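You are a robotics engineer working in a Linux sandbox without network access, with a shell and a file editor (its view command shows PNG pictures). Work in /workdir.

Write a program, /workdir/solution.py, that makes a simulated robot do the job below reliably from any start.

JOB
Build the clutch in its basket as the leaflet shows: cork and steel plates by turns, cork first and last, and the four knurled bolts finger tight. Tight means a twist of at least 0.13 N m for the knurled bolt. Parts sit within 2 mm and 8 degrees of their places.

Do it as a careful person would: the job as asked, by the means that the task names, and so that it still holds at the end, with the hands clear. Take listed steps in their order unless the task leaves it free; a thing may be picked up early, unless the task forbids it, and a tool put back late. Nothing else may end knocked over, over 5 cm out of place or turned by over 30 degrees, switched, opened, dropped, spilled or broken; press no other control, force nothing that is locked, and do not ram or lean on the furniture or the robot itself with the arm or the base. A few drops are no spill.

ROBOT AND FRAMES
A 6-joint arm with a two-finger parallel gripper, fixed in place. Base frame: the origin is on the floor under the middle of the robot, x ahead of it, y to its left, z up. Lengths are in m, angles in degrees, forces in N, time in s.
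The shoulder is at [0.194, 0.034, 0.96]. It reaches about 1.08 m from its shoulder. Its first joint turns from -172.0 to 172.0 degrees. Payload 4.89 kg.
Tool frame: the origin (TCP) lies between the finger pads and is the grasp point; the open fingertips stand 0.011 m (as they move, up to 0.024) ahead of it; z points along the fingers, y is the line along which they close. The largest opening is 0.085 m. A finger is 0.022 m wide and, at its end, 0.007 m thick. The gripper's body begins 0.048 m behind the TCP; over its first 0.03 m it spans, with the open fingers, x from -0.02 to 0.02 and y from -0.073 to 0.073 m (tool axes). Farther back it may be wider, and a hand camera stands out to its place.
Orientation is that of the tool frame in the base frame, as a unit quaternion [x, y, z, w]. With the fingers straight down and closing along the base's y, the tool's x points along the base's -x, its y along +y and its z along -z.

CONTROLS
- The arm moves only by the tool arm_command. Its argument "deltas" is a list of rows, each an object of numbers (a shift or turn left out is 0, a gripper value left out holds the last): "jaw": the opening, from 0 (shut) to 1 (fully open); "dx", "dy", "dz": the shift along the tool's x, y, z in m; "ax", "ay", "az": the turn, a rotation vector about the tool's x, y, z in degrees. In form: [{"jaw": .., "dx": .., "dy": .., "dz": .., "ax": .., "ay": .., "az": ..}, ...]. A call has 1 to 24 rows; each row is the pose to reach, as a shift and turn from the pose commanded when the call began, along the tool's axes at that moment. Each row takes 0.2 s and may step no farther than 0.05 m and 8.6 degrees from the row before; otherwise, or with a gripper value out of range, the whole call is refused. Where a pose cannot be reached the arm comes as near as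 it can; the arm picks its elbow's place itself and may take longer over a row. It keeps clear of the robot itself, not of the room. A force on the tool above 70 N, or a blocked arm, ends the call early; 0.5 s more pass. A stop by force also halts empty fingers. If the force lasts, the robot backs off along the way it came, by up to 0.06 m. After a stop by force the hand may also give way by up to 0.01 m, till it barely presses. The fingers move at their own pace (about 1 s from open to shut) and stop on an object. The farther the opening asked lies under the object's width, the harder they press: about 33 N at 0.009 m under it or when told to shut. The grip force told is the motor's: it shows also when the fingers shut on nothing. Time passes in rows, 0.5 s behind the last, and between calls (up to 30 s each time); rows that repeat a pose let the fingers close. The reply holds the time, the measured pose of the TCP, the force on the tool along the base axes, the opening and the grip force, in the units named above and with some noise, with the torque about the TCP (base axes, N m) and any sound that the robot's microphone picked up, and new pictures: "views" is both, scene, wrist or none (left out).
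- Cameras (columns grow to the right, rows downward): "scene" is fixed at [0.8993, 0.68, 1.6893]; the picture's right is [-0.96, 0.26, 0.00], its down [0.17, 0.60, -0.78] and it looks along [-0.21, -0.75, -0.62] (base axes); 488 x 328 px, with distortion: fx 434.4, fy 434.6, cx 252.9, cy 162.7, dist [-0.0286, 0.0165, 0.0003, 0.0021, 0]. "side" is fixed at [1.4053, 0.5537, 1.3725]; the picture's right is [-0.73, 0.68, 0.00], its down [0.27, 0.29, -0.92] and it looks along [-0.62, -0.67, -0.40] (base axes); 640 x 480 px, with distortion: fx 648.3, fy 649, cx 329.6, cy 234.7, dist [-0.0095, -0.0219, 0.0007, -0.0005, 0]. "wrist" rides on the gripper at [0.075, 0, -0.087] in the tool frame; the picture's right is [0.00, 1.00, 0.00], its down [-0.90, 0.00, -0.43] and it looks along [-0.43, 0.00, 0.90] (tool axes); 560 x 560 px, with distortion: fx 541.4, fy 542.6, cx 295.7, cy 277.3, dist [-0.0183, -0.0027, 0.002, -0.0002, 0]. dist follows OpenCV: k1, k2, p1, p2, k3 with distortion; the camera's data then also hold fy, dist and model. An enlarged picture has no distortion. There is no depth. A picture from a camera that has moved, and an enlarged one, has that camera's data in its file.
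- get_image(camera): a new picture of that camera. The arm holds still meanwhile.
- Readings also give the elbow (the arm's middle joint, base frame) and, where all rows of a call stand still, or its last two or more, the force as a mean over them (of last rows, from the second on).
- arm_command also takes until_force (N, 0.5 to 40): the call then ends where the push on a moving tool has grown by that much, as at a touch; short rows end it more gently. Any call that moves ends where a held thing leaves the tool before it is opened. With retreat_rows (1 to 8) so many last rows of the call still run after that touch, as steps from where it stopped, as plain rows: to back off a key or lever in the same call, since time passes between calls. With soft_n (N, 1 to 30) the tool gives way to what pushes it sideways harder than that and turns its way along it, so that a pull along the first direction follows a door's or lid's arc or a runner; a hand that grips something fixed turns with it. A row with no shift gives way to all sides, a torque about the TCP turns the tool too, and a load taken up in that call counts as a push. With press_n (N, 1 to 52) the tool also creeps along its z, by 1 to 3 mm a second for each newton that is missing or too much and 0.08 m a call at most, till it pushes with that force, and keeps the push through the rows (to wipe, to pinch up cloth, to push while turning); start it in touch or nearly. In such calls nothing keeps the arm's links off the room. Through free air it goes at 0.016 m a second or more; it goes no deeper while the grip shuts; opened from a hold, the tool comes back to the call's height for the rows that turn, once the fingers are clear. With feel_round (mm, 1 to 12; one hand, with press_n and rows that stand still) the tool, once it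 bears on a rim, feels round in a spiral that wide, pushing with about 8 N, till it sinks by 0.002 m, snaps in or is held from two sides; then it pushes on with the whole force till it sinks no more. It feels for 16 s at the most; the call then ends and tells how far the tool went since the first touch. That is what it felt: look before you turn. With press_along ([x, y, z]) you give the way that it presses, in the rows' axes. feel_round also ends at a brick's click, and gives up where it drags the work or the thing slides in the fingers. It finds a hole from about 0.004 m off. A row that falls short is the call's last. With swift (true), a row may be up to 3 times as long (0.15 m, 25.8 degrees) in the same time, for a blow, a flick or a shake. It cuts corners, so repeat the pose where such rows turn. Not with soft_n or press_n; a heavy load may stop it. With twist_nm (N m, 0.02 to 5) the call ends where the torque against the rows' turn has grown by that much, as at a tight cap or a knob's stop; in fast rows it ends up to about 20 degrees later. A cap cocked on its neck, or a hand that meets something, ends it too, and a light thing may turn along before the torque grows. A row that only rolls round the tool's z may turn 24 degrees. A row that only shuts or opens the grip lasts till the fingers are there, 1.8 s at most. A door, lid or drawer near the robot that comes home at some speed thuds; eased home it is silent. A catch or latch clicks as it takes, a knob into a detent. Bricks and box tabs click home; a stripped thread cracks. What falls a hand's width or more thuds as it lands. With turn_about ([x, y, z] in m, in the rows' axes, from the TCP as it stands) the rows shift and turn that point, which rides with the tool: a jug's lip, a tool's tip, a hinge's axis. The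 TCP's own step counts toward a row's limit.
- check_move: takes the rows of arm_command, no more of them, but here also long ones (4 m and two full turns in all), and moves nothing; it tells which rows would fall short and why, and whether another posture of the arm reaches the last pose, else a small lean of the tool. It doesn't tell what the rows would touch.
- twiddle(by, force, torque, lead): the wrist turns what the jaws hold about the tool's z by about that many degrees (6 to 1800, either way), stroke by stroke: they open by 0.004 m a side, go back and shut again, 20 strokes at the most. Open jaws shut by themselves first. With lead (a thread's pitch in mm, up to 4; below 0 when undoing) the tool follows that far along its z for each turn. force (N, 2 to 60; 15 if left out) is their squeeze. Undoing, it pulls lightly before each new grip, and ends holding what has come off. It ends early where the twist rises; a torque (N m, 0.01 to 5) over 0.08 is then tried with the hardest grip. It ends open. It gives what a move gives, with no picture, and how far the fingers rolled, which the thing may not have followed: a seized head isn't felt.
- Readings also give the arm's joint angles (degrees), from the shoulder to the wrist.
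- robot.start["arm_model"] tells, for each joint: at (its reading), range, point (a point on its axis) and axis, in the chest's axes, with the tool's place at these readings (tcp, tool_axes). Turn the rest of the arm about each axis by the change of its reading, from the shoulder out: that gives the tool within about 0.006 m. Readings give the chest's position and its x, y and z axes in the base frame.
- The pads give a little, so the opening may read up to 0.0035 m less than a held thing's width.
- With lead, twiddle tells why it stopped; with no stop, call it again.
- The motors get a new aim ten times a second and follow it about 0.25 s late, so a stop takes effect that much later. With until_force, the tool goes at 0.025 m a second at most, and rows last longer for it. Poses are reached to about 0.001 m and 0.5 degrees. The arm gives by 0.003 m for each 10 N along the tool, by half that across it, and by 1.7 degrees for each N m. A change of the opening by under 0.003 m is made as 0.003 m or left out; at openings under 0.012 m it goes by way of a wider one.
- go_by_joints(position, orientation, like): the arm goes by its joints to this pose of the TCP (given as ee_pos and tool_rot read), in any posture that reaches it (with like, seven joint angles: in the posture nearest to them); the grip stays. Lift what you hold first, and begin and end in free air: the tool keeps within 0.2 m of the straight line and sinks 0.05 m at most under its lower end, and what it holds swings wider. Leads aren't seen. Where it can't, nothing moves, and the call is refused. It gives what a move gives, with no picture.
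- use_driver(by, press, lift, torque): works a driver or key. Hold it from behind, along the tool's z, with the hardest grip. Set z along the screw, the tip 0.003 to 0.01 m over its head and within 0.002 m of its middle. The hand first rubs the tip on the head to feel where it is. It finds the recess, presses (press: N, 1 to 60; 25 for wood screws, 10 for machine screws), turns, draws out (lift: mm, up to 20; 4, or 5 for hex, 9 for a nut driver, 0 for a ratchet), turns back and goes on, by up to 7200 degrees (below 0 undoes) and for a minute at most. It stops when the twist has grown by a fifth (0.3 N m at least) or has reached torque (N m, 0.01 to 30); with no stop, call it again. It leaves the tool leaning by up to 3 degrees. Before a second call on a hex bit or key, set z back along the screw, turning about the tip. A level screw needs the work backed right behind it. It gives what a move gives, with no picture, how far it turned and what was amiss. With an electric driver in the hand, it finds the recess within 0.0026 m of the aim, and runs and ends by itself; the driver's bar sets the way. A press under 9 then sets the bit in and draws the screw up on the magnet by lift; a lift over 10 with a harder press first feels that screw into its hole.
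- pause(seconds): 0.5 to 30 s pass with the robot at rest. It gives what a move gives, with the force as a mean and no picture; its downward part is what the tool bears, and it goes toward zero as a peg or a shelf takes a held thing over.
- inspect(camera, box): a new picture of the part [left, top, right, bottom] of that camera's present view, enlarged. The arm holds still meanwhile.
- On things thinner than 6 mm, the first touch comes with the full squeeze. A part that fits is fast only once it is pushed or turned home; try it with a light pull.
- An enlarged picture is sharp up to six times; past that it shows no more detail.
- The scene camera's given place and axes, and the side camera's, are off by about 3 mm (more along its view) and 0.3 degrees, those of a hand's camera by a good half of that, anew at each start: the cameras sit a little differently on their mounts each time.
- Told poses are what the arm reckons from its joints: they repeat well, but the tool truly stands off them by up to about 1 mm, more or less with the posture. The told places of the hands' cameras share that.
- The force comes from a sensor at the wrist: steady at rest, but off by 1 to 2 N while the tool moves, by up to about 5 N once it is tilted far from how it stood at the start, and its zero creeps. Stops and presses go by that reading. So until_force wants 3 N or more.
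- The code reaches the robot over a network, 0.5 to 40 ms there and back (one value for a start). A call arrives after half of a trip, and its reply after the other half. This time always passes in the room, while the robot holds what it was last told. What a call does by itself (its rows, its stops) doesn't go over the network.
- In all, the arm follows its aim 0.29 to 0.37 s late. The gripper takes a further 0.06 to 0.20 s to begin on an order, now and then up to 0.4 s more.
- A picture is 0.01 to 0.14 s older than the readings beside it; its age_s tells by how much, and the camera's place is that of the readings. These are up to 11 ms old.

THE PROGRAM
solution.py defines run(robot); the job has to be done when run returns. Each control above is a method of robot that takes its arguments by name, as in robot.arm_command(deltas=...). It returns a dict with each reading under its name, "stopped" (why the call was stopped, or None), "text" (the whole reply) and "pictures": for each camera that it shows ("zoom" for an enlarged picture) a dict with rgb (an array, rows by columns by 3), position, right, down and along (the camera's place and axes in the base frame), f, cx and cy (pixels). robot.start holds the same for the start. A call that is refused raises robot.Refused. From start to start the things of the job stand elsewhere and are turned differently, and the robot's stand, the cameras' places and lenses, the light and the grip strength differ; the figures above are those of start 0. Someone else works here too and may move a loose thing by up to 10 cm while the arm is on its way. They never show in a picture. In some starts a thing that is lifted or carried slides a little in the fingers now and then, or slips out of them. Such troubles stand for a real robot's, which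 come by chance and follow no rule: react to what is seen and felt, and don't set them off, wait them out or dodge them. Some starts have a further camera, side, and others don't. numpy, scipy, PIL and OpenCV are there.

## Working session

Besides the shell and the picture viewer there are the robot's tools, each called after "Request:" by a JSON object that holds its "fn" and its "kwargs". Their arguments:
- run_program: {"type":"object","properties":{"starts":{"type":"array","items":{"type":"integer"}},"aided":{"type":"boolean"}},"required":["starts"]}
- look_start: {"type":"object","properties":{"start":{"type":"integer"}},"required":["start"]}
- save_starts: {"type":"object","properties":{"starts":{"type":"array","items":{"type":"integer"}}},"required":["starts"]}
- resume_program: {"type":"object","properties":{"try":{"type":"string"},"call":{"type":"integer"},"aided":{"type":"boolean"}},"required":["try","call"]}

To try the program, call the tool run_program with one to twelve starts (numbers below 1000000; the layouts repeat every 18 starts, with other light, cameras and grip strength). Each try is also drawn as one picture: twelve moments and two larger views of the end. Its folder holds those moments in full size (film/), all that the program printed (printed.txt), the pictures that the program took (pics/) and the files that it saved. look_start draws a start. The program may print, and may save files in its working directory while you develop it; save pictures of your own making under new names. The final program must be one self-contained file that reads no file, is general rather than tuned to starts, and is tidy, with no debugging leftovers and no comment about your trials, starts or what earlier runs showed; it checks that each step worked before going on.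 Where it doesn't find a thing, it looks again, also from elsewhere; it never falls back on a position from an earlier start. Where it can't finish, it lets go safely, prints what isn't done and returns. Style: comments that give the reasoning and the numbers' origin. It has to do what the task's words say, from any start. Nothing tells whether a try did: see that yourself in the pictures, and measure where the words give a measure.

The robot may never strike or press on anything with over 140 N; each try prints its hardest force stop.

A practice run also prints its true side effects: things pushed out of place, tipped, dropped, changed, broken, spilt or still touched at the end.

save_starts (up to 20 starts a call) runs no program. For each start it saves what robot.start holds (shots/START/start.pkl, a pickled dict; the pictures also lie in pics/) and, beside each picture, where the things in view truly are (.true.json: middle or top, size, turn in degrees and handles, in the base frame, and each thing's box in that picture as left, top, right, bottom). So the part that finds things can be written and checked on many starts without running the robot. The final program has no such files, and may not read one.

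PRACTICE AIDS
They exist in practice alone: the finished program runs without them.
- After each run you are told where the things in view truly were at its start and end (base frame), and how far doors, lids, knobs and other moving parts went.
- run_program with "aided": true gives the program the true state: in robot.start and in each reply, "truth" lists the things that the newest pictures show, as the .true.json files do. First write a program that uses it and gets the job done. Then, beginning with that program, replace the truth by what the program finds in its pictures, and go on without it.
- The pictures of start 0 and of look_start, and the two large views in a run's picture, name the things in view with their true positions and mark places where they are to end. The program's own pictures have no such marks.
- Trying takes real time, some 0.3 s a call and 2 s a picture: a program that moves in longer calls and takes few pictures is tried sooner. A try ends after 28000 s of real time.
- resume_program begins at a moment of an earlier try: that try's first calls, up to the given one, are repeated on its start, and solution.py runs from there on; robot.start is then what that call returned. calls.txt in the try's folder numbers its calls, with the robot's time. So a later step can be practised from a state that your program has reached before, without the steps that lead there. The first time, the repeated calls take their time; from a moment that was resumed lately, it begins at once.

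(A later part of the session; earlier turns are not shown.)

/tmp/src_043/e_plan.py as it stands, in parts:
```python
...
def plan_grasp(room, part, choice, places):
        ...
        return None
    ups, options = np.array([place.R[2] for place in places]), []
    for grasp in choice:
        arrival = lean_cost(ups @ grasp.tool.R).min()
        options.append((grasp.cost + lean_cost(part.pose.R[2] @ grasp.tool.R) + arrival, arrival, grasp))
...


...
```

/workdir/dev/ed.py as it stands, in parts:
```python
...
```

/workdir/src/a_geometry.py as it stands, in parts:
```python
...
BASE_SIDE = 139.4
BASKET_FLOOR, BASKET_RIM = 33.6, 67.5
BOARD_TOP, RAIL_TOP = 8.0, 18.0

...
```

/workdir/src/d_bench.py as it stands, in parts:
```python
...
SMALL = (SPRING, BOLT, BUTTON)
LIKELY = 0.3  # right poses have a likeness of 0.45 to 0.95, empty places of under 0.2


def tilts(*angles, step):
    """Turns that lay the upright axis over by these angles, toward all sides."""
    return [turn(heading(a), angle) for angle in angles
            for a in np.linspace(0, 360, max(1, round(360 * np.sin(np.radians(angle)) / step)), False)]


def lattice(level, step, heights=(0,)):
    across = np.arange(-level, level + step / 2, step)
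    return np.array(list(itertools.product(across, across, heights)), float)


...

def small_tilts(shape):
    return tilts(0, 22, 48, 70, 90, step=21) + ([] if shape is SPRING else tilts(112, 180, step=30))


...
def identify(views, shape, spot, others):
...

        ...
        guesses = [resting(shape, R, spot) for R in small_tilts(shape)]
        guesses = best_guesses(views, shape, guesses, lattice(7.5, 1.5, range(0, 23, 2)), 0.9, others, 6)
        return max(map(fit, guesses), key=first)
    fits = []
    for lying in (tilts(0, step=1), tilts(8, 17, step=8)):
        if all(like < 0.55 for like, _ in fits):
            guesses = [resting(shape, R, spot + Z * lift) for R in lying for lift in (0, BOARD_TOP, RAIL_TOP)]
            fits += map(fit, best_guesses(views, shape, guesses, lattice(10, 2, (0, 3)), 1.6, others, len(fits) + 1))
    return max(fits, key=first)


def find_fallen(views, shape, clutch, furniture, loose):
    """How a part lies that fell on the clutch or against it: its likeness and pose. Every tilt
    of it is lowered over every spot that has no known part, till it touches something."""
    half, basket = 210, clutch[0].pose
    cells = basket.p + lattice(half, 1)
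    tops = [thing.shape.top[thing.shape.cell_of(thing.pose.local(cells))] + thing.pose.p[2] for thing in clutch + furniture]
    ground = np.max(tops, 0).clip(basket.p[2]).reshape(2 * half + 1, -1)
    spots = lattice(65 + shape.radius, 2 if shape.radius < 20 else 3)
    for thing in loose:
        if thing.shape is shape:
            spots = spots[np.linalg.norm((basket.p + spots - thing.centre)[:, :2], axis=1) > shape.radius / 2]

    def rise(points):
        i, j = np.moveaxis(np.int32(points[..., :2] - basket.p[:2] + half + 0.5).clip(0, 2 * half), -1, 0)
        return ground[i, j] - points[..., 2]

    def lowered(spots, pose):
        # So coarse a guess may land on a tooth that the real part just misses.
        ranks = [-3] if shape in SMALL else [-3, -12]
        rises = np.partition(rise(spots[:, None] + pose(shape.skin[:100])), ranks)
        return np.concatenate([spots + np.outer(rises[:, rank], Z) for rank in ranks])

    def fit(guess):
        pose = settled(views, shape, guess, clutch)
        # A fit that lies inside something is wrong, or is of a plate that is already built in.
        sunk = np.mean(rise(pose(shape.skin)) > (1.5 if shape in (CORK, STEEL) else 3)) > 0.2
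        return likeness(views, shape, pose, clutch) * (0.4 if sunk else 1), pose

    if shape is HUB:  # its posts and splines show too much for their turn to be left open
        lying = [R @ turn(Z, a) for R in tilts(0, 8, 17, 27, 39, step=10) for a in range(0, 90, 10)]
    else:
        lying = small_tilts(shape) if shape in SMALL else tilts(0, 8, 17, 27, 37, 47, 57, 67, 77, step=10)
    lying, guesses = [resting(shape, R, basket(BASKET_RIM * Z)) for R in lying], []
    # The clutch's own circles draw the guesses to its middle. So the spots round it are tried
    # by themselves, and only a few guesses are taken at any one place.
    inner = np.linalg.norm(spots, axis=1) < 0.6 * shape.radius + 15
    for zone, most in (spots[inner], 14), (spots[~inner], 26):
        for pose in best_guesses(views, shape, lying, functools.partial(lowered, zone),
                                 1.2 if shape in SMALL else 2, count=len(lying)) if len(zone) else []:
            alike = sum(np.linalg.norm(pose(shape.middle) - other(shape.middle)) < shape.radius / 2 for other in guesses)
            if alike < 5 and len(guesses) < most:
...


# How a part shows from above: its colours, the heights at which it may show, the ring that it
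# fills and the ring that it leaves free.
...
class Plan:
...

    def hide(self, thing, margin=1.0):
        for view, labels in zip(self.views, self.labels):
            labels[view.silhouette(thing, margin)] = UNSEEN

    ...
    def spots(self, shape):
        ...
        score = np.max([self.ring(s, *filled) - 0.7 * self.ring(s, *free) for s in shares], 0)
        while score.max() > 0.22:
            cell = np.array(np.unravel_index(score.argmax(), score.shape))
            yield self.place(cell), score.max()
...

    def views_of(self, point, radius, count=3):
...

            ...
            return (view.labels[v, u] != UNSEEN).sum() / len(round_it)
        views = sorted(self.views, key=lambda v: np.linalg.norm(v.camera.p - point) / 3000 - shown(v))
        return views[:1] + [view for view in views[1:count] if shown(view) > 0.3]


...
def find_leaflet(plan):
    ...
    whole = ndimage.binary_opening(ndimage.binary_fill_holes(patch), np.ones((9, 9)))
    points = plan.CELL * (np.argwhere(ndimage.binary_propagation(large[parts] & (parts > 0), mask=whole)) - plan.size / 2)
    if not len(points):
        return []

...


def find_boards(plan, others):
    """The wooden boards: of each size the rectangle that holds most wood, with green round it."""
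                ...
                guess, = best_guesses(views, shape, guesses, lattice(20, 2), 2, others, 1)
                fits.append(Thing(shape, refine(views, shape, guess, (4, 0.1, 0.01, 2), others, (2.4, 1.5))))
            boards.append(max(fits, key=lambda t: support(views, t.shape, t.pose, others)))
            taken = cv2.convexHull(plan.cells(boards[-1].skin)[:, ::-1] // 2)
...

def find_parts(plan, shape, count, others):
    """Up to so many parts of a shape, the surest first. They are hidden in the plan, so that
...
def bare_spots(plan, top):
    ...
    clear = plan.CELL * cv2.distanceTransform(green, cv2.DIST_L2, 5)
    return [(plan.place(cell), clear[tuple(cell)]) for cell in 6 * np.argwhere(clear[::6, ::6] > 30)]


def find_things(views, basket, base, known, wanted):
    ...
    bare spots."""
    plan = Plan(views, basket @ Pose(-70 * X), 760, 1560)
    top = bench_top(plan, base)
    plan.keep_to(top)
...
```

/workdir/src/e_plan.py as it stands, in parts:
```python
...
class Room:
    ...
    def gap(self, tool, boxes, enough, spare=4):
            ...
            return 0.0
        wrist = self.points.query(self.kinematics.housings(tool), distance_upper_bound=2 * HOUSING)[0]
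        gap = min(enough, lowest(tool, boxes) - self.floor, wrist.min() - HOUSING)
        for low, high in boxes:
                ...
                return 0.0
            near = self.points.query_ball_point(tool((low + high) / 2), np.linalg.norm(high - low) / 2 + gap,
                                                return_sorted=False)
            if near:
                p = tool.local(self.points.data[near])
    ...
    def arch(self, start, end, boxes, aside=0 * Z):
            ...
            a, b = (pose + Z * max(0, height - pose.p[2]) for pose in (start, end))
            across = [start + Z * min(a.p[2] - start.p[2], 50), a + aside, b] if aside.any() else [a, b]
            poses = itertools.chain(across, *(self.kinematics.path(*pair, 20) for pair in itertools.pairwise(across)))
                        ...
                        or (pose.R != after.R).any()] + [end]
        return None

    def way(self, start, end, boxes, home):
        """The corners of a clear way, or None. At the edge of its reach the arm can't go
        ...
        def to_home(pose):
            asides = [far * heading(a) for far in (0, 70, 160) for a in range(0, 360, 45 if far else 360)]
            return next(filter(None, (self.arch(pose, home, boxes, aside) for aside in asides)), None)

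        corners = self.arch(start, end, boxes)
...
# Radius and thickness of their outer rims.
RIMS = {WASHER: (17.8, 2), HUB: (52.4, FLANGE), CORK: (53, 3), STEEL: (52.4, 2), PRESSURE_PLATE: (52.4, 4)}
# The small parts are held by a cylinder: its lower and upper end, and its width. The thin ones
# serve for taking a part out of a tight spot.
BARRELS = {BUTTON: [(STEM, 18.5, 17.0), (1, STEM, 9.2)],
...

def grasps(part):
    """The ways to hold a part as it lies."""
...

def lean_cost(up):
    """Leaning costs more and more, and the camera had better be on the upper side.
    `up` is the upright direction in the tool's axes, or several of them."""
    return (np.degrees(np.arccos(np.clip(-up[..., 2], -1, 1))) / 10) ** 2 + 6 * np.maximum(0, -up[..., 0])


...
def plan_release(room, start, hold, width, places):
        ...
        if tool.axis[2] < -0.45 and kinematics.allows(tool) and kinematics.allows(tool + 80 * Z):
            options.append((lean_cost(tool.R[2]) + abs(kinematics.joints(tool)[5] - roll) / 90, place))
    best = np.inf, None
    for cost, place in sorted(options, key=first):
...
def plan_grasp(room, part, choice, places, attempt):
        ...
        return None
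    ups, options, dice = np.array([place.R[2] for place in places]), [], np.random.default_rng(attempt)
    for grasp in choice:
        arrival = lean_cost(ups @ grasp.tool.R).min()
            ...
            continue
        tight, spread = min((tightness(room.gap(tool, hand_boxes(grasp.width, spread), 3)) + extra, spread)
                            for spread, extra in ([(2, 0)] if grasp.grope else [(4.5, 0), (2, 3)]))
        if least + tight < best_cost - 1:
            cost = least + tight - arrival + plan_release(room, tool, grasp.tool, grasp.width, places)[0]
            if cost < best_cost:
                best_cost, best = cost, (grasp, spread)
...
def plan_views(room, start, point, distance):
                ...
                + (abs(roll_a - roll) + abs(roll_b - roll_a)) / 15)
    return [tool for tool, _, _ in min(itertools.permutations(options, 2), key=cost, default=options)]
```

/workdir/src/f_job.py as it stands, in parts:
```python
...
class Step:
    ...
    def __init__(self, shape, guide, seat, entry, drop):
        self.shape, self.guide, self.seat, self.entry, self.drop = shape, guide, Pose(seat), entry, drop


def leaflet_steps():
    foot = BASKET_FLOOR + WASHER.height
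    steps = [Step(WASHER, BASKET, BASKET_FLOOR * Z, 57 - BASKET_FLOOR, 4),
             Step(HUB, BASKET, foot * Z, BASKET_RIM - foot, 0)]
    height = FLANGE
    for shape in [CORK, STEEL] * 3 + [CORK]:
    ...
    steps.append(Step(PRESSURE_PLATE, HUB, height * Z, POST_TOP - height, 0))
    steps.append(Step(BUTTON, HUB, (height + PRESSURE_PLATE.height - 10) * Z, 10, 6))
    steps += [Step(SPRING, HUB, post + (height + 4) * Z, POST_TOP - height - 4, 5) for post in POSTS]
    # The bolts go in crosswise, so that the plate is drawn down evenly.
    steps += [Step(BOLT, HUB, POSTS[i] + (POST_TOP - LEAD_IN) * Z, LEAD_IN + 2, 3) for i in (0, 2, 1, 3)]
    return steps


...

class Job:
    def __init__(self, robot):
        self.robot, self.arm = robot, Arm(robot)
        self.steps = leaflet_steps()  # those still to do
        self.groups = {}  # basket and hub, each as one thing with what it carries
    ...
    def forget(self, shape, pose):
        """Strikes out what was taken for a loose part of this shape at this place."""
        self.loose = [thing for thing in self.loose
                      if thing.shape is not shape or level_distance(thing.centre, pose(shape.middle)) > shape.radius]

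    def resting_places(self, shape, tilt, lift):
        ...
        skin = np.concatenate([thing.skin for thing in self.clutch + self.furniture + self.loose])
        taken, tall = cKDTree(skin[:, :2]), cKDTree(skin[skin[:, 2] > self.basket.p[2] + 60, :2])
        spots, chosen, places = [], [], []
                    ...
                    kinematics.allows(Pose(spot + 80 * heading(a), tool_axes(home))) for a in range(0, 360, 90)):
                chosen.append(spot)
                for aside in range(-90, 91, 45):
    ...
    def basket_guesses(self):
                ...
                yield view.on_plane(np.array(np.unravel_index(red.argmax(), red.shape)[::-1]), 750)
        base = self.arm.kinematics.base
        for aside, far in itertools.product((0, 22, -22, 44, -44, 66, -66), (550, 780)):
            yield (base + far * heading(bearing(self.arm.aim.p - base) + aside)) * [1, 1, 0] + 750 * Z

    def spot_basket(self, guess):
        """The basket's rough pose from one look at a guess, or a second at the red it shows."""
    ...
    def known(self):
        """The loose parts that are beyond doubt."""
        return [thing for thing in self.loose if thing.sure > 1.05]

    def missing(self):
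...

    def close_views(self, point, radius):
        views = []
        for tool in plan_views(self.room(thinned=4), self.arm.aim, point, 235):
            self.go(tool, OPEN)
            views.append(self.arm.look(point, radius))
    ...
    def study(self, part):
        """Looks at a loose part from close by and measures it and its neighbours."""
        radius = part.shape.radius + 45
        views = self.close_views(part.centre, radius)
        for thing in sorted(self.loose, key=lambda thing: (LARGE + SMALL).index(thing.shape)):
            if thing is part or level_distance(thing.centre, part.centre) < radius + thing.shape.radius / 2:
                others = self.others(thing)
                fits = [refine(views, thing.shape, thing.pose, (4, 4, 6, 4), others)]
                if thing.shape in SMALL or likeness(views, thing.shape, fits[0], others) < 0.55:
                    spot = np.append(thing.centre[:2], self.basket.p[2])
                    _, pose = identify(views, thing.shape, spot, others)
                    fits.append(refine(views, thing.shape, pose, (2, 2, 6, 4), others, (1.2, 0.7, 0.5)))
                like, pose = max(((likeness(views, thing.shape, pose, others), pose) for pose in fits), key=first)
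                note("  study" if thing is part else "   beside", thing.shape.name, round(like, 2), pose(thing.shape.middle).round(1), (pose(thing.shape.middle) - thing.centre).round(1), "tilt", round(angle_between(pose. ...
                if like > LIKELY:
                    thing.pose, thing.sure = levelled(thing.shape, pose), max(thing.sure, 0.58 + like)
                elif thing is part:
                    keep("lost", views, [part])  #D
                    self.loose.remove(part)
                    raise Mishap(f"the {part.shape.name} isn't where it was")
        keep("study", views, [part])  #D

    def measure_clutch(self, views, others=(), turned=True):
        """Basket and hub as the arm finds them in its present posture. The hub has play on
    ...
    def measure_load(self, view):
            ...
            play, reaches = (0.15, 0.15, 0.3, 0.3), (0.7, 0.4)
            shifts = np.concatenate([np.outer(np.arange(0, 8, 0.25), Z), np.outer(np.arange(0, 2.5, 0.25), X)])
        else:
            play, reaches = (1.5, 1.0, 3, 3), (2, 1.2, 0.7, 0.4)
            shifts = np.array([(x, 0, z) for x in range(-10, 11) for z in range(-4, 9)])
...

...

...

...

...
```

```bash
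cd /workdir && cat > /tmp/tidy2.py <<'EOF'
exec(open('/workdir/dev/ed.py').read())
D,E='src/d_bench.py','src/e_plan.py'
sub(D,'''LIKELY = 0.3  # right poses have a likeness of 0.45 to 0.95, empty places of under 0.2
''','''# A part has a likeness of 0.45 to 0.95 in its true pose, and of under 0.2 on an empty spot.
LIKELY, GOOD = 0.3, 0.55
''')
sub(D,'''    return [turn(heading(a), angle) for angle in angles
            for a in np.linspace(0, 360, max(1, round(360 * np.sin(np.radians(angle)) / step)), False)]
''','''    counts = [max(1, round(360 * np.sin(np.radians(angle)) / step)) for angle in angles]
    return [turn(heading(a), angle) for angle, count in zip(angles, counts)
            for a in np.linspace(0, 360, count, endpoint=False)]
''')
sub(D,'''def lattice(level, step, heights=(0,)):
''','''def lattice(level, step, heights=(0,)):
    """Shifts of up to `level` along x and y, at each of the heights."""
''')
sub(D,'''def small_tilts(shape):
''','''def small_tilts(shape):
    """A small part may stand, lean or lie; all but the spring also have an upside down."""
''')
sub(D,'''        guesses = best_guesses(views, shape, guesses, lattice(7.5, 1.5, range(0, 23, 2)), 0.9, others, 6)
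        return max(map(fit, guesses), key=first)
    fits = []
    for lying in (tilts(0, step=1), tilts(8, 17, step=8)):
        if all(like < 0.55 for like, _ in fits):
            guesses = [resting(shape, R, spot + Z * lift) for R in lying for lift in (0, BOARD_TOP, RAIL_TOP)]
            fits += map(fit, best_guesses(views, shape, guesses, lattice(10, 2, (0, 3)), 1.6, others, len(fits) + 1))
    return max(fits, key=first)
''','''        shifts = lattice(7.5, 1.5, range(0, 23, 2))
        return max(map(fit, best_guesses(views, shape, guesses, shifts, 0.9, others, 6)), key=first)
    # A large part lies on the bench, a board or a rail; level, or else with an edge propped up.
    fits, shifts = [], lattice(10, 2, (0, 3))
    for lying, count in (tilts(0, step=1), 1), (tilts(8, 17, step=8), 2):
        if all(like < GOOD for like, _ in fits):
            guesses = [resting(shape, R, spot + Z * lift)
                       for R in lying for lift in (0, BOARD_TOP, RAIL_TOP)]
            fits += map(fit, best_guesses(views, shape, guesses, shifts, 1.6, others, count))
    return max(fits, key=first)
''')
between(D,'def find_fallen(','# How a part shows from above','''def find_fallen(views, shape, clutch, furniture, loose):
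    """How a part lies that fell on the clutch or against it: its likeness and pose. Every tilt
    of it is lowered over every spot that has no known part, till it touches something."""
    half, basket = 210, clutch[0].pose
    cells = basket.p + lattice(half, 1)
    tops = [t.shape.top[t.shape.cell_of(t.pose.local(cells))] + t.pose.p[2]
            for t in clutch + furniture]
    ground = np.max(tops, 0).clip(basket.p[2]).reshape(2 * half + 1, -1)
    spots = lattice(65 + shape.radius, 2 if shape.radius < 20 else 3)
    for thing in loose:
        if thing.shape is shape:
            apart = np.linalg.norm((basket.p + spots - thing.centre)[:, :2], axis=1)
            spots = spots[apart > shape.radius / 2]

    def rise(points):
        """How far points have to rise to lie on what is under them."""
        ij = np.int32(points[..., :2] - basket.p[:2] + half + 0.5).clip(0, 2 * half)
        return ground[ij[..., 0], ij[..., 1]] - points[..., 2]

    def lowered(spots, pose):
        # So coarse a guess may land on a tooth that the real part just misses.
        ranks = [-3] if shape in SMALL else [-3, -12]
        rises = np.partition(rise(spots[:, None] + pose(shape.skin[:100])), ranks)
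        return np.concatenate([spots + np.outer(rises[:, rank], Z) for rank in ranks])

    def fit(guess):
        pose = settled(views, shape, guess, clutch)
        # A fit that lies inside something is wrong, or is of a plate that is already built in.
        sunk = np.mean(rise(pose(shape.skin)) > (1.5 if shape in (CORK, STEEL) else 3)) > 0.2
        return likeness(views, shape, pose, clutch) * (0.4 if sunk else 1), pose

    if shape in SMALL:
        lying = small_tilts(shape)
    elif shape is HUB:  # its posts and splines show too much for their turn to be left open
        lying = [R @ turn(Z, a) for R in tilts(0, 8, 17, 27, 39, step=10) for a in range(0, 90, 10)]
    else:
        lying = tilts(0, 8, *range(17, 80, 10), step=10)
    lying, guesses = [resting(shape, R, basket(BASKET_RIM * Z)) for R in lying], []
    # The clutch's own circles draw the guesses to its middle. So the spots round it are tried
    # by themselves, and only a few guesses are taken at any one place.
    inner = np.linalg.norm(spots, axis=1) < 0.6 * shape.radius + 15
    for zone, most in (spots[inner], 14), (spots[~inner], 26):
        if len(zone):
            shifts, blur = functools.partial(lowered, zone), 1.2 if shape in SMALL else 2
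            for pose in best_guesses(views, shape, lying, shifts, blur, count=len(lying)):
                apart = [np.linalg.norm(pose(shape.middle) - g(shape.middle)) for g in guesses]
                if sum(d < shape.radius / 2 for d in apart) < 5 and len(guesses) < most:
                    guesses.append(pose)
    for kept in (6, 3, 1):  # the better fits go on, as the height settles only slowly
        fits = sorted(map(fit, guesses), key=first)[-kept:]
        guesses = [pose for _, pose in fits]
    return fits[0]


''')
sub(D,'''    def hide(self, thing, margin=1.0):
''','''    def hide(self, thing, margin=1.0):
        """Takes the pixels of a known thing out of all pictures."""
''')
sub(D,'''        while score.max() > 0.22:
''','''        while score.max() > 0.22:  # low enough for a part that is half covered
''')
sub(D,'''        views = sorted(self.views, key=lambda v: np.linalg.norm(v.camera.p - point) / 3000 - shown(v))
''','''        views = sorted(self.views,
                       key=lambda view: np.linalg.norm(view.camera.p - point) / 3000 - shown(view))
''')
sub(D,'''    points = plan.CELL * (np.argwhere(ndimage.binary_propagation(large[parts] & (parts > 0), mask=whole)) - plan.size / 2)
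''','''    paper = ndimage.binary_propagation(large[parts] & (parts > 0), mask=whole)
    points = plan.CELL * (np.argwhere(paper) - plan.size / 2)
''')
between(D,'def find_boards(','def find_parts(','''def fit_board(views, shapes, pose, others):
    """Of the boards of one size, the one whose pegs and rails fit best near a rough pose."""
    fits = []
    for shape in shapes:
        guesses = [pose @ upright(0 * Z, half + a)
                   for half in range(0, shape.period, 180) for a in (-2, 0, 2)]
        guess, = best_guesses(views, shape, guesses, lattice(20, 2), 2, others, 1)
        fits.append(Thing(shape, refine(views, shape, guess, (4, 0.1, 0.01, 2), others, (2.4, 1.5))))
    return max(fits, key=lambda thing: support(views, thing.shape, thing.pose, others))


def find_boards(plan, others):
    """The wooden boards: of each size the rectangle that holds most wood, with green round it."""
    wood, green = (cv2.resize(plan.share([colour], BOARD_TOP), None, fx=0.5, fy=0.5,
                              interpolation=cv2.INTER_AREA) for colour in (WOOD, GREEN))
    cell, boards, yaws = 2 * plan.CELL, [], np.arange(0, 180, 4)
    for shapes, count in (([RACK], 2), ([PEG_BOARD, BOLT_BOARD, WASHER_BOARD], 3)):
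        n = int(shapes[0].radius / cell) + 5
        cells = cell * np.dstack([*np.mgrid[-n:n + 1, -n:n + 1], np.zeros((2 * n + 1,) * 2)])
        scores = []
        for yaw in yaws:
            beyond = (abs(cells @ turn(Z, yaw)) - shapes[0].skin.max(0))[..., :2].max(2)
            inside, rim = beyond < 0, (beyond > 0) & (beyond < 9)
            scores.append(cv2.filter2D(wood - 2 * green, -1, np.float32(inside / inside.sum()))
                          + cv2.filter2D(green - wood, -1, np.float32(rim / rim.sum())) / 2)
        scores = np.array(scores)
        for _ in range(count):
            if scores.max() < 0.4:  # the green round a place alone would give 0.5 at most
                break
            yaw, *at = np.unravel_index(scores.argmax(), scores.shape)
            pose = upright(plan.place(2 * np.array(at) + 0.5), plan.frame.yaw + yaws[yaw])
            views = plan.views_of(pose.p, shapes[0].radius, 4)
            boards.append(fit_board(views, shapes, pose, others))
            outline = cv2.convexHull(plan.cells(boards[-1].skin)[:, ::-1] // 2)
            taken = cv2.fillConvexPoly(np.zeros(wood.shape, np.uint8), outline, 1)
            taken = cv2.dilate(taken, np.ones((3, 3))) > 0
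            wood[taken] = scores[:, taken] = 0
    return boards


''')
sub(D,'''            if scores.max() < 0.4:  # the green round a place alone would give 0.5 at most
''','''            if scores.max() < 0.4:  # a bare board gives 1.5, bare bench -1.5
''')
sub(D,'''        fits.append(Thing(shape, refine(views, shape, guess, (4, 0.1, 0.01, 2), others, (2.4, 1.5))))
''','''        fit = refine(views, shape, guess, (4, 0.1, 0.01, 2), others, (2.4, 1.5))
        fits.append(Thing(shape, fit))
''')
sub(D,'''    return [(plan.place(cell), clear[tuple(cell)]) for cell in 6 * np.argwhere(clear[::6, ::6] > 30)]
''','''    cells = 6 * np.argwhere(clear[::6, ::6] > 30)
    return [(plan.place(cell), clear[tuple(cell)]) for cell in cells]
''')
sub(D,'''    plan = Plan(views, basket @ Pose(-70 * X), 760, 1560)
''','''    plan = Plan(views, basket @ Pose(-70 * X), 760, 1560)  # a bench's size, with room to spare
''')

sub(E,'''        wrist = self.points.query(self.kinematics.housings(tool), distance_upper_bound=2 * HOUSING)[0]
''','''        housings = self.kinematics.housings(tool)
        wrist, _ = self.points.query(housings, distance_upper_bound=2 * HOUSING)
''')
sub(E,'''            near = self.points.query_ball_point(tool((low + high) / 2), np.linalg.norm(high - low) / 2 + gap,
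                                                return_sorted=False)
''','''            middle, radius = tool((low + high) / 2), np.linalg.norm(high - low) / 2
            near = self.points.query_ball_point(middle, radius + gap, return_sorted=False)
''')
between(E,'''            across = [start + Z * min(''','''        return None

    def way''','''            across = [a, b]
            if aside.any():
                across = [start + Z * min(a.p[2] - start.p[2], 50), a + aside, b]
            rows = (self.kinematics.path(*pair, 20) for pair in itertools.pairwise(across))
            if all(self.gap(pose, boxes, 12, 2.5) >= 12 for pose in itertools.chain(across, *rows)):
                return [pose for pose, after in itertools.pairwise([start, *across, end])
                        if (pose.p != after.p).any() or (pose.R != after.R).any()] + [end]
''')
sub(E,'''            asides = [far * heading(a) for far in (0, 70, 160) for a in range(0, 360, 45 if far else 360)]
            return next(filter(None, (self.arch(pose, home, boxes, aside) for aside in asides)), None)
''','''            asides = [0 * Z] + [far * heading(a) for far in (70, 160) for a in range(0, 360, 45)]
            arches = (self.arch(pose, home, boxes, aside) for aside in asides)
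            return next(filter(None, arches), None)
''')
sub(E,'''RIMS = {WASHER: (17.8, 2), HUB: (52.4, FLANGE), CORK: (53, 3), STEEL: (52.4, 2), PRESSURE_PLATE: (52.4, 4)}
''','''RIMS = {WASHER: (17.8, 2), HUB: (52.4, FLANGE), CORK: (53, 3), STEEL: (52.4, 2),
        PRESSURE_PLATE: (52.4, 4)}
''')
between(E,'def grasps(part):','def lean_cost(','''def large_grasps(part):
    """Holds from above at the spots in HOLDS: slanted or not, and deep or shallow."""
    shape, up = part.shape, part.pose.R[2]
    radius, height, bearings, width, depths = HOLDS[shape]
    ways = list(itertools.product((0, -10, 10, -20, 20), [0], depths))
    ways += [(0, 6, depths[0]), (0, -6, depths[0])]
    # For a part that lies flat, the fingers go right down on the face underneath. Their blunt
    # ends then bite on a cork plate's 3 mm but ride up on 2 mm; that takes a pad's corner.
    if shape is CORK:
        ways += [(0, 0, -0.5)]
    elif shape in (WASHER, STEEL):
        ways += [(slant, 10.5 * np.sign(slant), depth)
                 for slant in (-15, -10, 10, 15) for depth in (2.5, -0.5, -1.5)]
    for a, sign, (slant, aside, depth) in itertools.product(bearings, (1, -1), ways):
        closing, pointing = heading(a), turn(heading(a), slant) @ -Z * np.sign(up[2])
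        # `depth` is that of the 22 mm wide pad's lower corner; at the spot less is left.
        left = depth - (11 - abs(aside)) * abs(np.sin(np.radians(slant)))
        if depth < 0 or shape.height - height + left > 2.7:
            point = radius * closing + height * Z + aside * np.cross(closing, pointing)
            cost = 4 * (depths[0] - left) + 1.5 * abs(aside)
            yield Grasp(point, sign * closing, pointing, left, width, cost, grope=6 * (depth < 0))


def small_grasps(part):
    """Holds across the cylinders in BARRELS, from all sides that face up enough."""
    shape, up = part.shape, part.pose.R[2]
    spots = list(itertools.product((7, 5.5, 4, 2.5, 1, -0.5, -2, -4), (0, -2.5, 2.5, -5, 5, -8, 8)))
    for foot, top, width in BARRELS[shape]:
        line = np.linspace(foot, top, 41)[:, None] * Z
        middle = line.mean(0)
        for a, slant in itertools.product(bearing(up) + np.arange(0, 360, 15), range(-180, 180, 9)):
            closing = heading(a)
            pointing = turn(closing, slant) @ -Z
            if abs(closing @ up) > 0.55 or angle_between(pointing, -up) > 58:
                continue
            axes = np.array([pointing, np.cross(closing, pointing)]).T
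            deep, wide = ((line - middle) @ axes).T
            # What is wider than the cylinder has to stay outside the pads.
            wider = (shape.skin[shape.skin @ closing > width / 2 + 0.5] - middle) @ axes
            for depth, aside in spots:
                # The pads touch the cylinder along a line; the more of it, the firmer the hold.
                held = (top - foot) * np.mean((deep < depth - 0.5) & (abs(wide - aside) < 10))
                in_the_way = (wider[:, 0] < depth + 1) & (abs(wider[:, 1] - aside) < 12)
                if held > (5 if len(wider) else 3) and not in_the_way.any():
                    cost = (2 * max(0, 9 - held) + 0.2 * abs(aside) + 15 * abs(closing @ up)
                            + 8 * (len(wider) > 0))
                    yield Grasp(middle + aside * axes[:, 1], closing, pointing, depth, width, cost)


def grasps(part):
    """The ways to hold a part as it lies."""
    return list(large_grasps(part) if part.shape in LARGE else small_grasps(part))


def rough_grasps(part):
    """Holds that serve only for laying a part elsewhere. A large one that stands steeply is
    pinched by the faces of its rim. A small one that lies hemmed in is taken across in any
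    direction, though it may turn as the fingers shut."""
    shape, up, slants = part.shape, part.pose.R[2], range(-30, 31, 15)
    if shape in LARGE:
        radius, thickness = RIMS[shape]
        for a, sign, slant in itertools.product(range(0, 360, 15), (1, -1), slants):
            point = radius * heading(a) + Z * thickness / 2
            yield Grasp(point, sign * Z, -heading(a + slant), 9, thickness, abs(slant) / 5)
        return
    heavy = Z * np.mean(BARRELS[shape][0][:2])
    level = unit(np.cross(up, unit(np.cross(Z, up)) if abs(up[2]) < 0.9 else X))
    for a, slant, aside in itertools.product(range(0, 360, 10), slants, range(-6, 7, 3)):
        closing = turn(up, a) @ level
        pointing = turn(closing, slant) @ -up
        sideways = np.cross(closing, pointing)
        across = (shape.skin[abs((shape.skin - heavy) @ sideways - aside) < 11] - heavy) @ closing
        point = heavy + aside * sideways + closing * (across.min() + across.max()) / 2
        width = np.ptp(across)
        for depth in 6, 3:
            cost = 10 - depth + abs(aside) + width / 2
            yield Grasp(point, closing, pointing, depth, width, cost, least=3)


''')
sub(E,'''    return (np.degrees(np.arccos(np.clip(-up[..., 2], -1, 1))) / 10) ** 2 + 6 * np.maximum(0, -up[..., 0])
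''','''    lean = np.degrees(np.arccos(np.clip(-up[..., 2], -1, 1)))
    return (lean / 10) ** 2 + 6 * np.maximum(0, -up[..., 0])
''')
sub(E,'''            options.append((lean_cost(tool.R[2]) + abs(kinematics.joints(tool)[5] - roll) / 90, place))
''','''            rolling = abs(kinematics.joints(tool)[5] - roll) / 90
            options.append((lean_cost(tool.R[2]) + rolling, place))
''')
sub(E,'''    ups, options, dice = np.array([place.R[2] for place in places]), [], np.random.default_rng(attempt)
''','''    ups, options = np.array([place.R[2] for place in places]), []
    dice = np.random.default_rng(attempt)
''')
sub(E,'''        tight, spread = min((tightness(room.gap(tool, hand_boxes(grasp.width, spread), 3)) + extra, spread)
                            for spread, extra in ([(2, 0)] if grasp.grope else [(4.5, 0), (2, 3)]))
        if least + tight < best_cost - 1:
            cost = least + tight - arrival + plan_release(room, tool, grasp.tool, grasp.width, places)[0]
''','''        # Where there is room the fingers pass the part at 4.5 mm, else at 2 mm and a cost.
        spreads = [(2, 0)] if grasp.grope else [(4.5, 0), (2, 3)]
        tight, spread = min((tightness(room.gap(tool, hand_boxes(grasp.width, s), 3)) + extra, s)
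                            for s, extra in spreads)
        if least + tight < best_cost - 1:
            release, _ = plan_release(room, tool, grasp.tool, grasp.width, places)
            cost = least + tight - arrival + release
''')
sub(E,'''    return [tool for tool, _, _ in min(itertools.permutations(options, 2), key=cost, default=options)]
''','''    best = min(itertools.permutations(options, 2), key=cost, default=options)
    return [tool for tool, _, _ in best]
''')
EOF
python3 /tmp/tidy2.py && python3 dev/build.py final && for f in src/[a-e]*.py; do awk -v f=$f 'length>100 && $0 !~ /#D$/ {print f":"FNR":"length": "$0}' $f; done
```

```text
(no output)
```

```bash
cd /workdir && cat > /tmp/tidy3.py <<'EOF'
exec(open('/workdir/dev/ed.py').read())
F='src/f_job.py'
sub(F,'''        self.shape, self.guide, self.seat, self.entry, self.drop = shape, guide, Pose(seat), entry, drop
''','''        self.shape, self.guide, self.seat = shape, guide, Pose(seat)
        self.entry, self.drop = entry, drop
''')
sub(F,'''def leaflet_steps():
    foot = BASKET_FLOOR + WASHER.height
    steps = [Step(WASHER, BASKET, BASKET_FLOOR * Z, 57 - BASKET_FLOOR, 4),
''','''def leaflet_steps():
    """The steps in the leaflet's order. The heights add up from the parts' own."""
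    foot = BASKET_FLOOR + WASHER.height
    steps = [Step(WASHER, BASKET, BASKET_FLOOR * Z, SHAFT_TOP - BASKET_FLOOR, 4),
''')
sub(F,'''    steps.append(Step(BUTTON, HUB, (height + PRESSURE_PLATE.height - 10) * Z, 10, 6))
    steps += [Step(SPRING, HUB, post + (height + 4) * Z, POST_TOP - height - 4, 5) for post in POSTS]
    # The bolts go in crosswise, so that the plate is drawn down evenly.
    steps += [Step(BOLT, HUB, POSTS[i] + (POST_TOP - LEAD_IN) * Z, LEAD_IN + 2, 3) for i in (0, 2, 1, 3)]
    return steps
''','''    # The button's stem goes 10 mm into the plate's boss; the springs stand on its 4 mm disc.
    steps.append(Step(BUTTON, HUB, (height + PRESSURE_PLATE.height - 10) * Z, 10, 6))
    height += 4
    steps += [Step(SPRING, HUB, post + height * Z, POST_TOP - height, 5) for post in POSTS]
    # The bolts go in crosswise, so that the plate is drawn down evenly.
    height = POST_TOP - LEAD_IN
    return steps + [Step(BOLT, HUB, POSTS[i] + height * Z, LEAD_IN + 2, 3) for i in (0, 2, 1, 3)]
''')
sub('src/a_geometry.py','''BASKET_FLOOR, BASKET_RIM = 33.6, 67.5
''','''BASKET_FLOOR, SHAFT_TOP, BASKET_RIM = 33.6, 57.0, 67.5
''')
sub(F,'''class Job:
    def __init__''','''class Job:
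    """What is known of the bench and of the clutch so far, and the work on them."""

    def __init__''')
sub(F,'''        self.loose = [thing for thing in self.loose
                      if thing.shape is not shape or level_distance(thing.centre, pose(shape.middle)) > shape.radius]
''','''        self.loose = [thing for thing in self.loose if thing.shape is not shape
                      or level_distance(thing.centre, pose(shape.middle)) > shape.radius]
''')
between(F,'''        taken, tall = cKDTree(''','''                chosen.append(spot)''','''        taken = cKDTree(skin[:, :2])
        tall = cKDTree(skin[skin[:, 2] > self.basket.p[2] + 60, :2])
        spots, chosen, places = [], [], []
        for spot, clear in self.bare:
            clear = min(clear, taken.query(spot[:2])[0]) - shape.radius
            elbow_room = tall.query(spot[:2])[0] - shape.radius
            if clear > 6:
                far = level_distance(spot, self.basket.p)
                spots.append((far / 15 - min(clear, 60) - min(elbow_room, 150) / 2, spot))
        for _, spot in sorted(spots, key=first):
            home = bearing(kinematics.base - spot)
            round_it = (Pose(spot + 80 * heading(a), tool_axes(home)) for a in range(0, 360, 90))
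            if (len(chosen) < 2 and all(level_distance(spot, other) > 100 for other in chosen)
                    and all(map(kinematics.allows, round_it))):
''')
sub(F,'''        base = self.arm.kinematics.base
        for aside, far in itertools.product((0, 22, -22, 44, -44, 66, -66), (550, 780)):
            yield (base + far * heading(bearing(self.arm.aim.p - base) + aside)) * [1, 1, 0] + 750 * Z
''','''        base = self.arm.kinematics.base
        ahead = bearing(self.arm.aim.p - base)
        for aside, far in itertools.product((0, 22, -22, 44, -44, 66, -66), (550, 780)):
            yield (base + far * heading(ahead + aside)) * [1, 1, 0] + 750 * Z
''')
sub(F,'''        for x, y in [(100, y) for y in (110, 330, 550)] + [(-100, y) for y in range(550, -551, -220)] \\
                + [(100, y) for y in (-550, -330, -110)]:
''','''        row = range(-550, 551, 220)
        loop = [(100, y) for y in row] + [(-100, y) for y in reversed(row)]
        for x, y in loop[3:] + loop[:3]:  # beginning and ending at the basket
''')
sub(F,'''        """The loose parts that are beyond doubt."""
        return [thing for thing in self.loose if thing.sure > 1.05]
''','''        """The loose parts that are beyond doubt: neither colour nor edges alone give so much."""
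        return [thing for thing in self.loose if thing.sure > 1.05]
''')
sub(F,'''    def close_views(self, point, radius):
        views = []
''','''    def close_views(self, point, radius):
        """Two enlarged pictures of a point, from as near as leaves the fingers well over it."""
        views = []
''')
between(F,'''        radius = part.shape.radius + 45
''','''        keep("study"''','''        radius = part.shape.radius + 45
        views = self.close_views(part.centre, radius)
        for thing in sorted(self.loose, key=lambda thing: (LARGE + SMALL).index(thing.shape)):
            shape, others = thing.shape, self.others(thing)
            if level_distance(thing.centre, part.centre) >= radius + shape.radius / 2:
                continue
            fits = [refine(views, shape, thing.pose, (4, 4, 6, 4), others)]
            if shape in SMALL or likeness(views, shape, fits[0], others) < GOOD:
                spot = np.append(thing.centre[:2], self.basket.p[2])
                _, pose = identify(views, shape, spot, others)
                fits.append(refine(views, shape, pose, (2, 2, 6, 4), others, (1.2, 0.7, 0.5)))
            like, pose = max(((likeness(views, shape, p, others), p) for p in fits), key=first)
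            note("  study" if thing is part else "   beside", thing.shape.name, round(like, 2), pose(thing.shape.middle).round(1), (pose(thing.shape.middle) - thing.centre).round(1), "tilt", round(angle_between(pose.axis, Z), 1))  #D
            if like > LIKELY:
                # So close a look counts for as much as a fair colour mark in the survey.
                thing.pose, thing.sure = levelled(shape, pose), max(thing.sure, 0.58 + like)
            elif thing is part:
                keep("lost", views, [part])  #D
                self.loose.remove(part)
                raise Mishap(f"the {shape.name} isn't where it was")
''')
sub(F,'''            shifts = np.concatenate([np.outer(np.arange(0, 8, 0.25), Z), np.outer(np.arange(0, 2.5, 0.25), X)])
''','''            shifts = np.concatenate([np.outer(np.arange(0, 8, 0.25), Z),
                                     np.outer(np.arange(0, 2.5, 0.25), X)])
''')
sub(F,'''            guesses += [guesses[0].turned(turn(tool.R[:, 1], a), tips) for a in range(-32, 33, 4) if a]
''','''            guesses += [guesses[0].turned(turn(tool.R[:, 1], a), tips)
                        for a in range(-32, 33, 4) if a]
''')
sub(F,'''        if like < 0.55:
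            moved = max(map(fit, best_guesses([view], shape, guesses, shifts @ tool.R.T, reaches[-2])), key=first)
''','''        if like < GOOD:
            guesses = best_guesses([view], shape, guesses, shifts @ tool.R.T, reaches[-2])
            moved = max(map(fit, guesses), key=first)
''')
sub(F,'''        if shape is BOLT:
            seat, = best_guesses(views, BOLT, [seat], np.outer(np.arange(-THREAD, 0.1, 0.5), Z), 0.6, self.clutch, 1)
''','''        if shape is BOLT:  # anywhere along its thread
            depths = np.outer(np.arange(-THREAD, 0.1, 0.5), Z)
            seat, = best_guesses(views, BOLT, [seat], depths, 0.6, self.clutch, 1)
''')
sub(F,'''        # The plates' rims lie over each other, so only the colour tells which kind is on top.
        if shape in (CORK, STEEL) and (colour_share(views, shape, pose, self.clutch, [BROWN]) > 0.25) != (shape is CORK):
            like = 0
''','''        if shape in (CORK, STEEL):
            # The plates' rims lie over each other, so only the colour tells which is on top.
            cork_on_top = colour_share(views, shape, pose, self.clutch, [BROWN]) > 0.25
            like *= cork_on_top == (shape is CORK)
''')
sub(F,'''        tilt = np.radians(angle_between(pose.axis, Z))
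        if like < 0.62 or max(*abs(off.p), tilt * max(shape.radius, 20)) > 2:
''','''        # The job allows 2 mm, here also for what a tilt lifts the rim by. An empty seat shares
        # edges with its part, so more likeness is asked for than on the bench.
        tilt = np.radians(angle_between(pose.axis, Z))
        if like < 0.62 or max(*abs(off.p), tilt * max(shape.radius, 20)) > 2:
''')
sub(F,'''        pose = levelled(shape, refine([view], shape, part.pose, (2, 0.2, 0.3, 2), others, (2.5, 1.5, 0.8, 0.5)))
''','''        pose = refine([view], shape, part.pose, (2, 0.2, 0.3, 2), others, (2.5, 1.5, 0.8, 0.5))
        pose = levelled(shape, pose)
''')
sub(F,'''            if grasp.grope:
                arm.send([arm.aim + -2.5 * up] * 2)  # about 8 N more keep the tips down as they shut
            else:
''','''            if grasp.grope:  # 2.5 mm, or about 8 N, keep the tips down as they shut
                arm.send([arm.aim + -2.5 * up] * 2)
            else:  # the tips are taken just off what they touched
''')
sub(F,'''        for choice in list(grasps(part)), list(rough_grasps(part)):
            for tilt, lift in layings(part.shape):
                plan = plan_grasp(room, part, choice, self.resting_places(part.shape, tilt, lift), attempt)
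''','''        for choice in grasps(part), list(rough_grasps(part)):
            for tilt, lift in layings(part.shape):
                places = self.resting_places(part.shape, tilt, lift)
                plan = plan_grasp(room, part, choice, places, attempt)
''')
sub(F,'''        tools = [Pose(Z * (high[2] + fingertip(opening)), tool_axes(bearing(high) + a)) for a in (90, -90)]
''','''        tools = [Pose(Z * (high[2] + fingertip(opening)), tool_axes(bearing(high) + a))
                 for a in (90, -90)]
''')
sub(F,'''        if short < 6.5:
''','''        if short < 6.5:  # the touch came at the plate's height, and not on the basket's rim
''')
sub(F,'''            part = parts[attempt // 2 % len(parts)]  # one that gives trouble twice is left for later
''','''            part = parts[attempt // 2 % len(parts)]  # after two tries, another of its kind
''')
sub(F,'''            view = arm.look((arm.pose @ load.pose)(Z * (4 if shape in SMALL else 0)), shape.radius + 24)
''','''            lower_end = (arm.pose @ load.pose)(Z * (4 if shape in SMALL else 0))
            view = arm.look(lower_end, shape.radius + 24)
''')
sub(F,'''        clear = max(step.entry, max(thing.skin[:, 2].max() for thing in self.clutch) - self.seat(step).p[2]) + 14
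''','''        highest = max(thing.skin[:, 2].max() for thing in self.clutch)
        clear = max(step.entry, highest - self.seat(step).p[2]) + 14
''')
sub(F,'''            room, boxes = self.room(), hand_boxes(arm.opening)
            end = next((h for h in np.arange(-2, step.drop, 0.5) if room.gap(tool_at(h), boxes, 1) > 0.45), step.drop)
            arm.correct(tool_at(step.entry + 2) + aside * unit(np.cross(arm.pose.R[:, 1], Z)), load.pose.p, 3)
''','''            # It is lowered till it bears on its seat, or as far as the fingers have room.
            room, boxes = self.room(), hand_boxes(arm.opening)
            end = next((height for height in np.arange(-2, step.drop, 0.5)
                        if room.gap(tool_at(height), boxes, 1) > 0.45), step.drop)
            along_pads = unit(np.cross(arm.pose.R[:, 1], Z))
            arm.correct(tool_at(step.entry + 2) + aside * along_pads, load.pose.p, 3)
''')
sub(F,'''        tools = [Pose(bolt(Z * (SHANK + 4.5 + fingertip(width))), tool_axes(a)) for a in range(0, 360, 2)]
''','''        point = bolt(Z * (SHANK + 4.5 + fingertip(width)))
        tools = [Pose(point, tool_axes(a)) for a in range(0, 360, 2)]
''')
sub(F,'''        seen = refine([arm.look(bolt(BOLT.middle), 35)], BOLT, bolt, (1, 0.2, 0.1, 0.1), self.clutch)
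''','''        view = arm.look(bolt(BOLT.middle), 35)
        seen = refine([view], BOLT, bolt, (1, 0.2, 0.1, 0.1), self.clutch)
''')
sub(F,'''            if not (arm.roll(STROKE, width - 4, PITCH * STROKE / 360) and arm.roll(-STROKE, width + 6)):
''','''            if not (arm.roll(STROKE, width - 4, PITCH * STROKE / 360)
                    and arm.roll(-STROKE, width + 6)):
''')
sub(F,'''    def attempt(self, step, number):
''','''    def attempt(self, step, number):
        """One try at a step; it counts only when the part has been seen in its seat."""
''')
sub(F,'''    def let_go(self, away):
''','''    def let_go(self, away):
        """Opens just enough to free the part, and backs off."""
''')
EOF
python3 /tmp/tidy3.py && python3 dev/build.py final && for f in src/[a-z]*.py; do awk -v f=$f 'length>100 && $0 !~ /#D$/ {print f":"FNR":"length": "$0}' $f; done; grep -n '56.9' src/*.py
python3 - <<'EOF'
import ast,collections,re
s=open('/workdir/solution.py').read(); t=ast.parse(s)
names=collections.Counter(n.id for n in ast.walk(t) if isinstance(n,ast.Name) and isinstance(n.ctx,ast.Load))
attrs=collections.Counter(n.attr for n in ast.walk(t) if isinstance(n,ast.Attribute) and isinstance(n.ctx,ast.Load))
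for n in ast.walk(t):
    if isinstance(n,(ast.FunctionDef,ast.ClassDef)) and not names[n.name] and not attrs[n.name] and not n.name.startswith('__'): print('unused def',n.name)
    if isinstance(n,ast.Name) and isinstance(n.ctx,ast.Store) and not names[n.id] and n.id!='_': print('unused name',n.id,n.lineno)
    if isinstance(n,ast.Attribute) and isinstance(n.ctx,ast.Store) and not attrs[n.attr]: print('unused attr',n.attr,n.lineno)
    if isinstance(n,ast.alias) and not names[n.asname or n.name]: print('unused import',n.name)
for f in ast.walk(t):
    if isinstance(f,ast.FunctionDef):
        ld={n.id for n in ast.walk(f) if isinstance(n,ast.Name) and isinstance(n.ctx,ast.Load)}
        st={n.id for n in ast.walk(f) if isinstance(n,ast.Name) and isinstance(n.ctx,ast.Store)}|{a.arg for a in f.args.args}
        if st-ld-{'_','self'}: print('unused local',f.name,st-ld-{'_','self'})
import builtins
stored={n.id for n in ast.walk(t) if isinstance(n,ast.Name) and isinstance(n.ctx,ast.Store)}|{n.name for n in ast.walk(t) if isinstance(n,(ast.FunctionDef,ast.ClassDef))}|{a.arg for a in ast.walk(t) if isinstance(a,ast.arg)}|{a.asname or a.name for a in ast.walk(t) if isinstance(a,ast.alias)}|{h.name for h in ast.walk(t) if isinstance(h,ast.ExceptHandler)}
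print('undefined',set(names)-stored-set(dir(builtins)))
EOF
```

```text
src/a_geometry.py:292:     revolved([(0, 53), (6.6, 53), (4.5, 56.9), (0, 56.9)], stations=36),
unused def run
unused name CELL 1040
unused local set_down {'short'}
undefined set()
```

```bash
cd /workdir && python3 - <<'EOF'
exec(open('/workdir/dev/ed.py').read())
sub('src/a_geometry.py','33.6, 57.0, 67.5','33.6, 56.9, 67.5')
sub('src/a_geometry.py','(4.5, 56.9), (0, 56.9)]','(4.5, SHAFT_TOP), (0, SHAFT_TOP)]')
sub('src/f_job.py','''        short = arm.feel(-(15 + lift + 1) * Z, 3)
        note("  set down", load.shape.name, tilt, lift, place.p.round(), "short", round(short, 1))  #D
''','''        arm.feel(-(15 + lift + 1) * Z, 3)
        note("  set down", load.shape.name, tilt, lift, place.p.round(), "short", ((arm.pose @ load.pose).p - place.p).round(1))  #D
''')
EOF
(timeout 550 python3 dev/t_find.py 0 1 2 3 12 13 14 15 16 17 2>&1 | cut -c1-250 > /tmp/find2.txt &) ; timeout 500 python3 dev/t_fall.py 046_start8:19 043_start0:20 029_start25:31 2>&1 | tail -20; sleep 100; cat /tmp/find2.txt; python3 dev/build.py tries=8
```

```text
046_start8:19 cork plate 0.81 [ 6.5 -1.2 67.6] tilt 3 34s 0s ('direct', (18.5, 4.5, np.float64(0.0), 3))
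043_start0:20 cork plate 0.77 [  3.7 -82.   51.8] tilt 30 34s 0s ('direct', (18.5, 4.5, np.float64(0.0), 30))
029_start25:31 steel plate 0.44 [38.2 65.8 36. ] tilt 49 30s 0s ('direct', (14.1, 4.5, np.float64(0.0), 49))
0 22.0s 6 [1, 1, 1, 4, 3, 1, 4, 4]  [1.83, 1.71, 1.65, 1.46, 1.88, 1.86, 1.76, 1.72, 1.52]
1 22.2s 6 [1, 1, 1, 4, 3, 1, 4, 4]  [1.92, 1.9, 1.73, 1.71, 1.75, 1.69, 1.67, 1.59, 1.17]
2 27.1s 6 [1, 1, 1, 4, 3, 1, 4, 4]  [1.87, 1.85, 1.74, 1.58, 1.69, 1.64, 1.64, 1.6, 1.35]
3 26.4s 6 [1, 1, 1, 4, 3, 1, 4, 4]  pressure plate [ 0.2 -1.3 -7.3] tilt 6/0; [1.88, 1.86, 1.86, 1.51, 1.8, 1.75, 1.74, 1.63, 1.46]
12 19.8s 6 [1, 1, 1, 4, 3, 1, 4, 4]  [1.92, 1.91, 1.9, 1.55, 1.84, 1.83, 1.74, 1.69, 1.56]
13 16.2s 6 [1, 1, 1, 4, 3, 1, 4, 4]  [1.76, 1.57, 1.56, 1.35, 1.74, 1.73, 1.67, 1.57, 1.63]
14 14.2s 6 [1, 1, 1, 4, 3, 1, 4, 4]  spring [ 4.3 -4.8  1.1] tilt 0/0; [1.88, 1.81, 1.76, 1.63, 1.8, 1.75, 1.67, 1.66, 1.46]
15 15.9s 6 [1, 1, 1, 4, 3, 1, 4, 4]  [1.68, 1.61, 1.54, 1.44, 1.85, 1.76, 1.75, 1.66, 1.54]
16 19.4s 6 [1, 1, 1, 4, 3, 1, 4, 4]  [1.85, 1.83, 1.74, 1.65, 1.84, 1.79, 1.48, 1.3, 1.55]
17 13.2s 6 [1, 1, 1, 4, 3, 1, 4, 4]  [1.92, 1.91, 1.67, 1.52, 1.78, 1.77, 1.74, 1.7, 1.58]
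```

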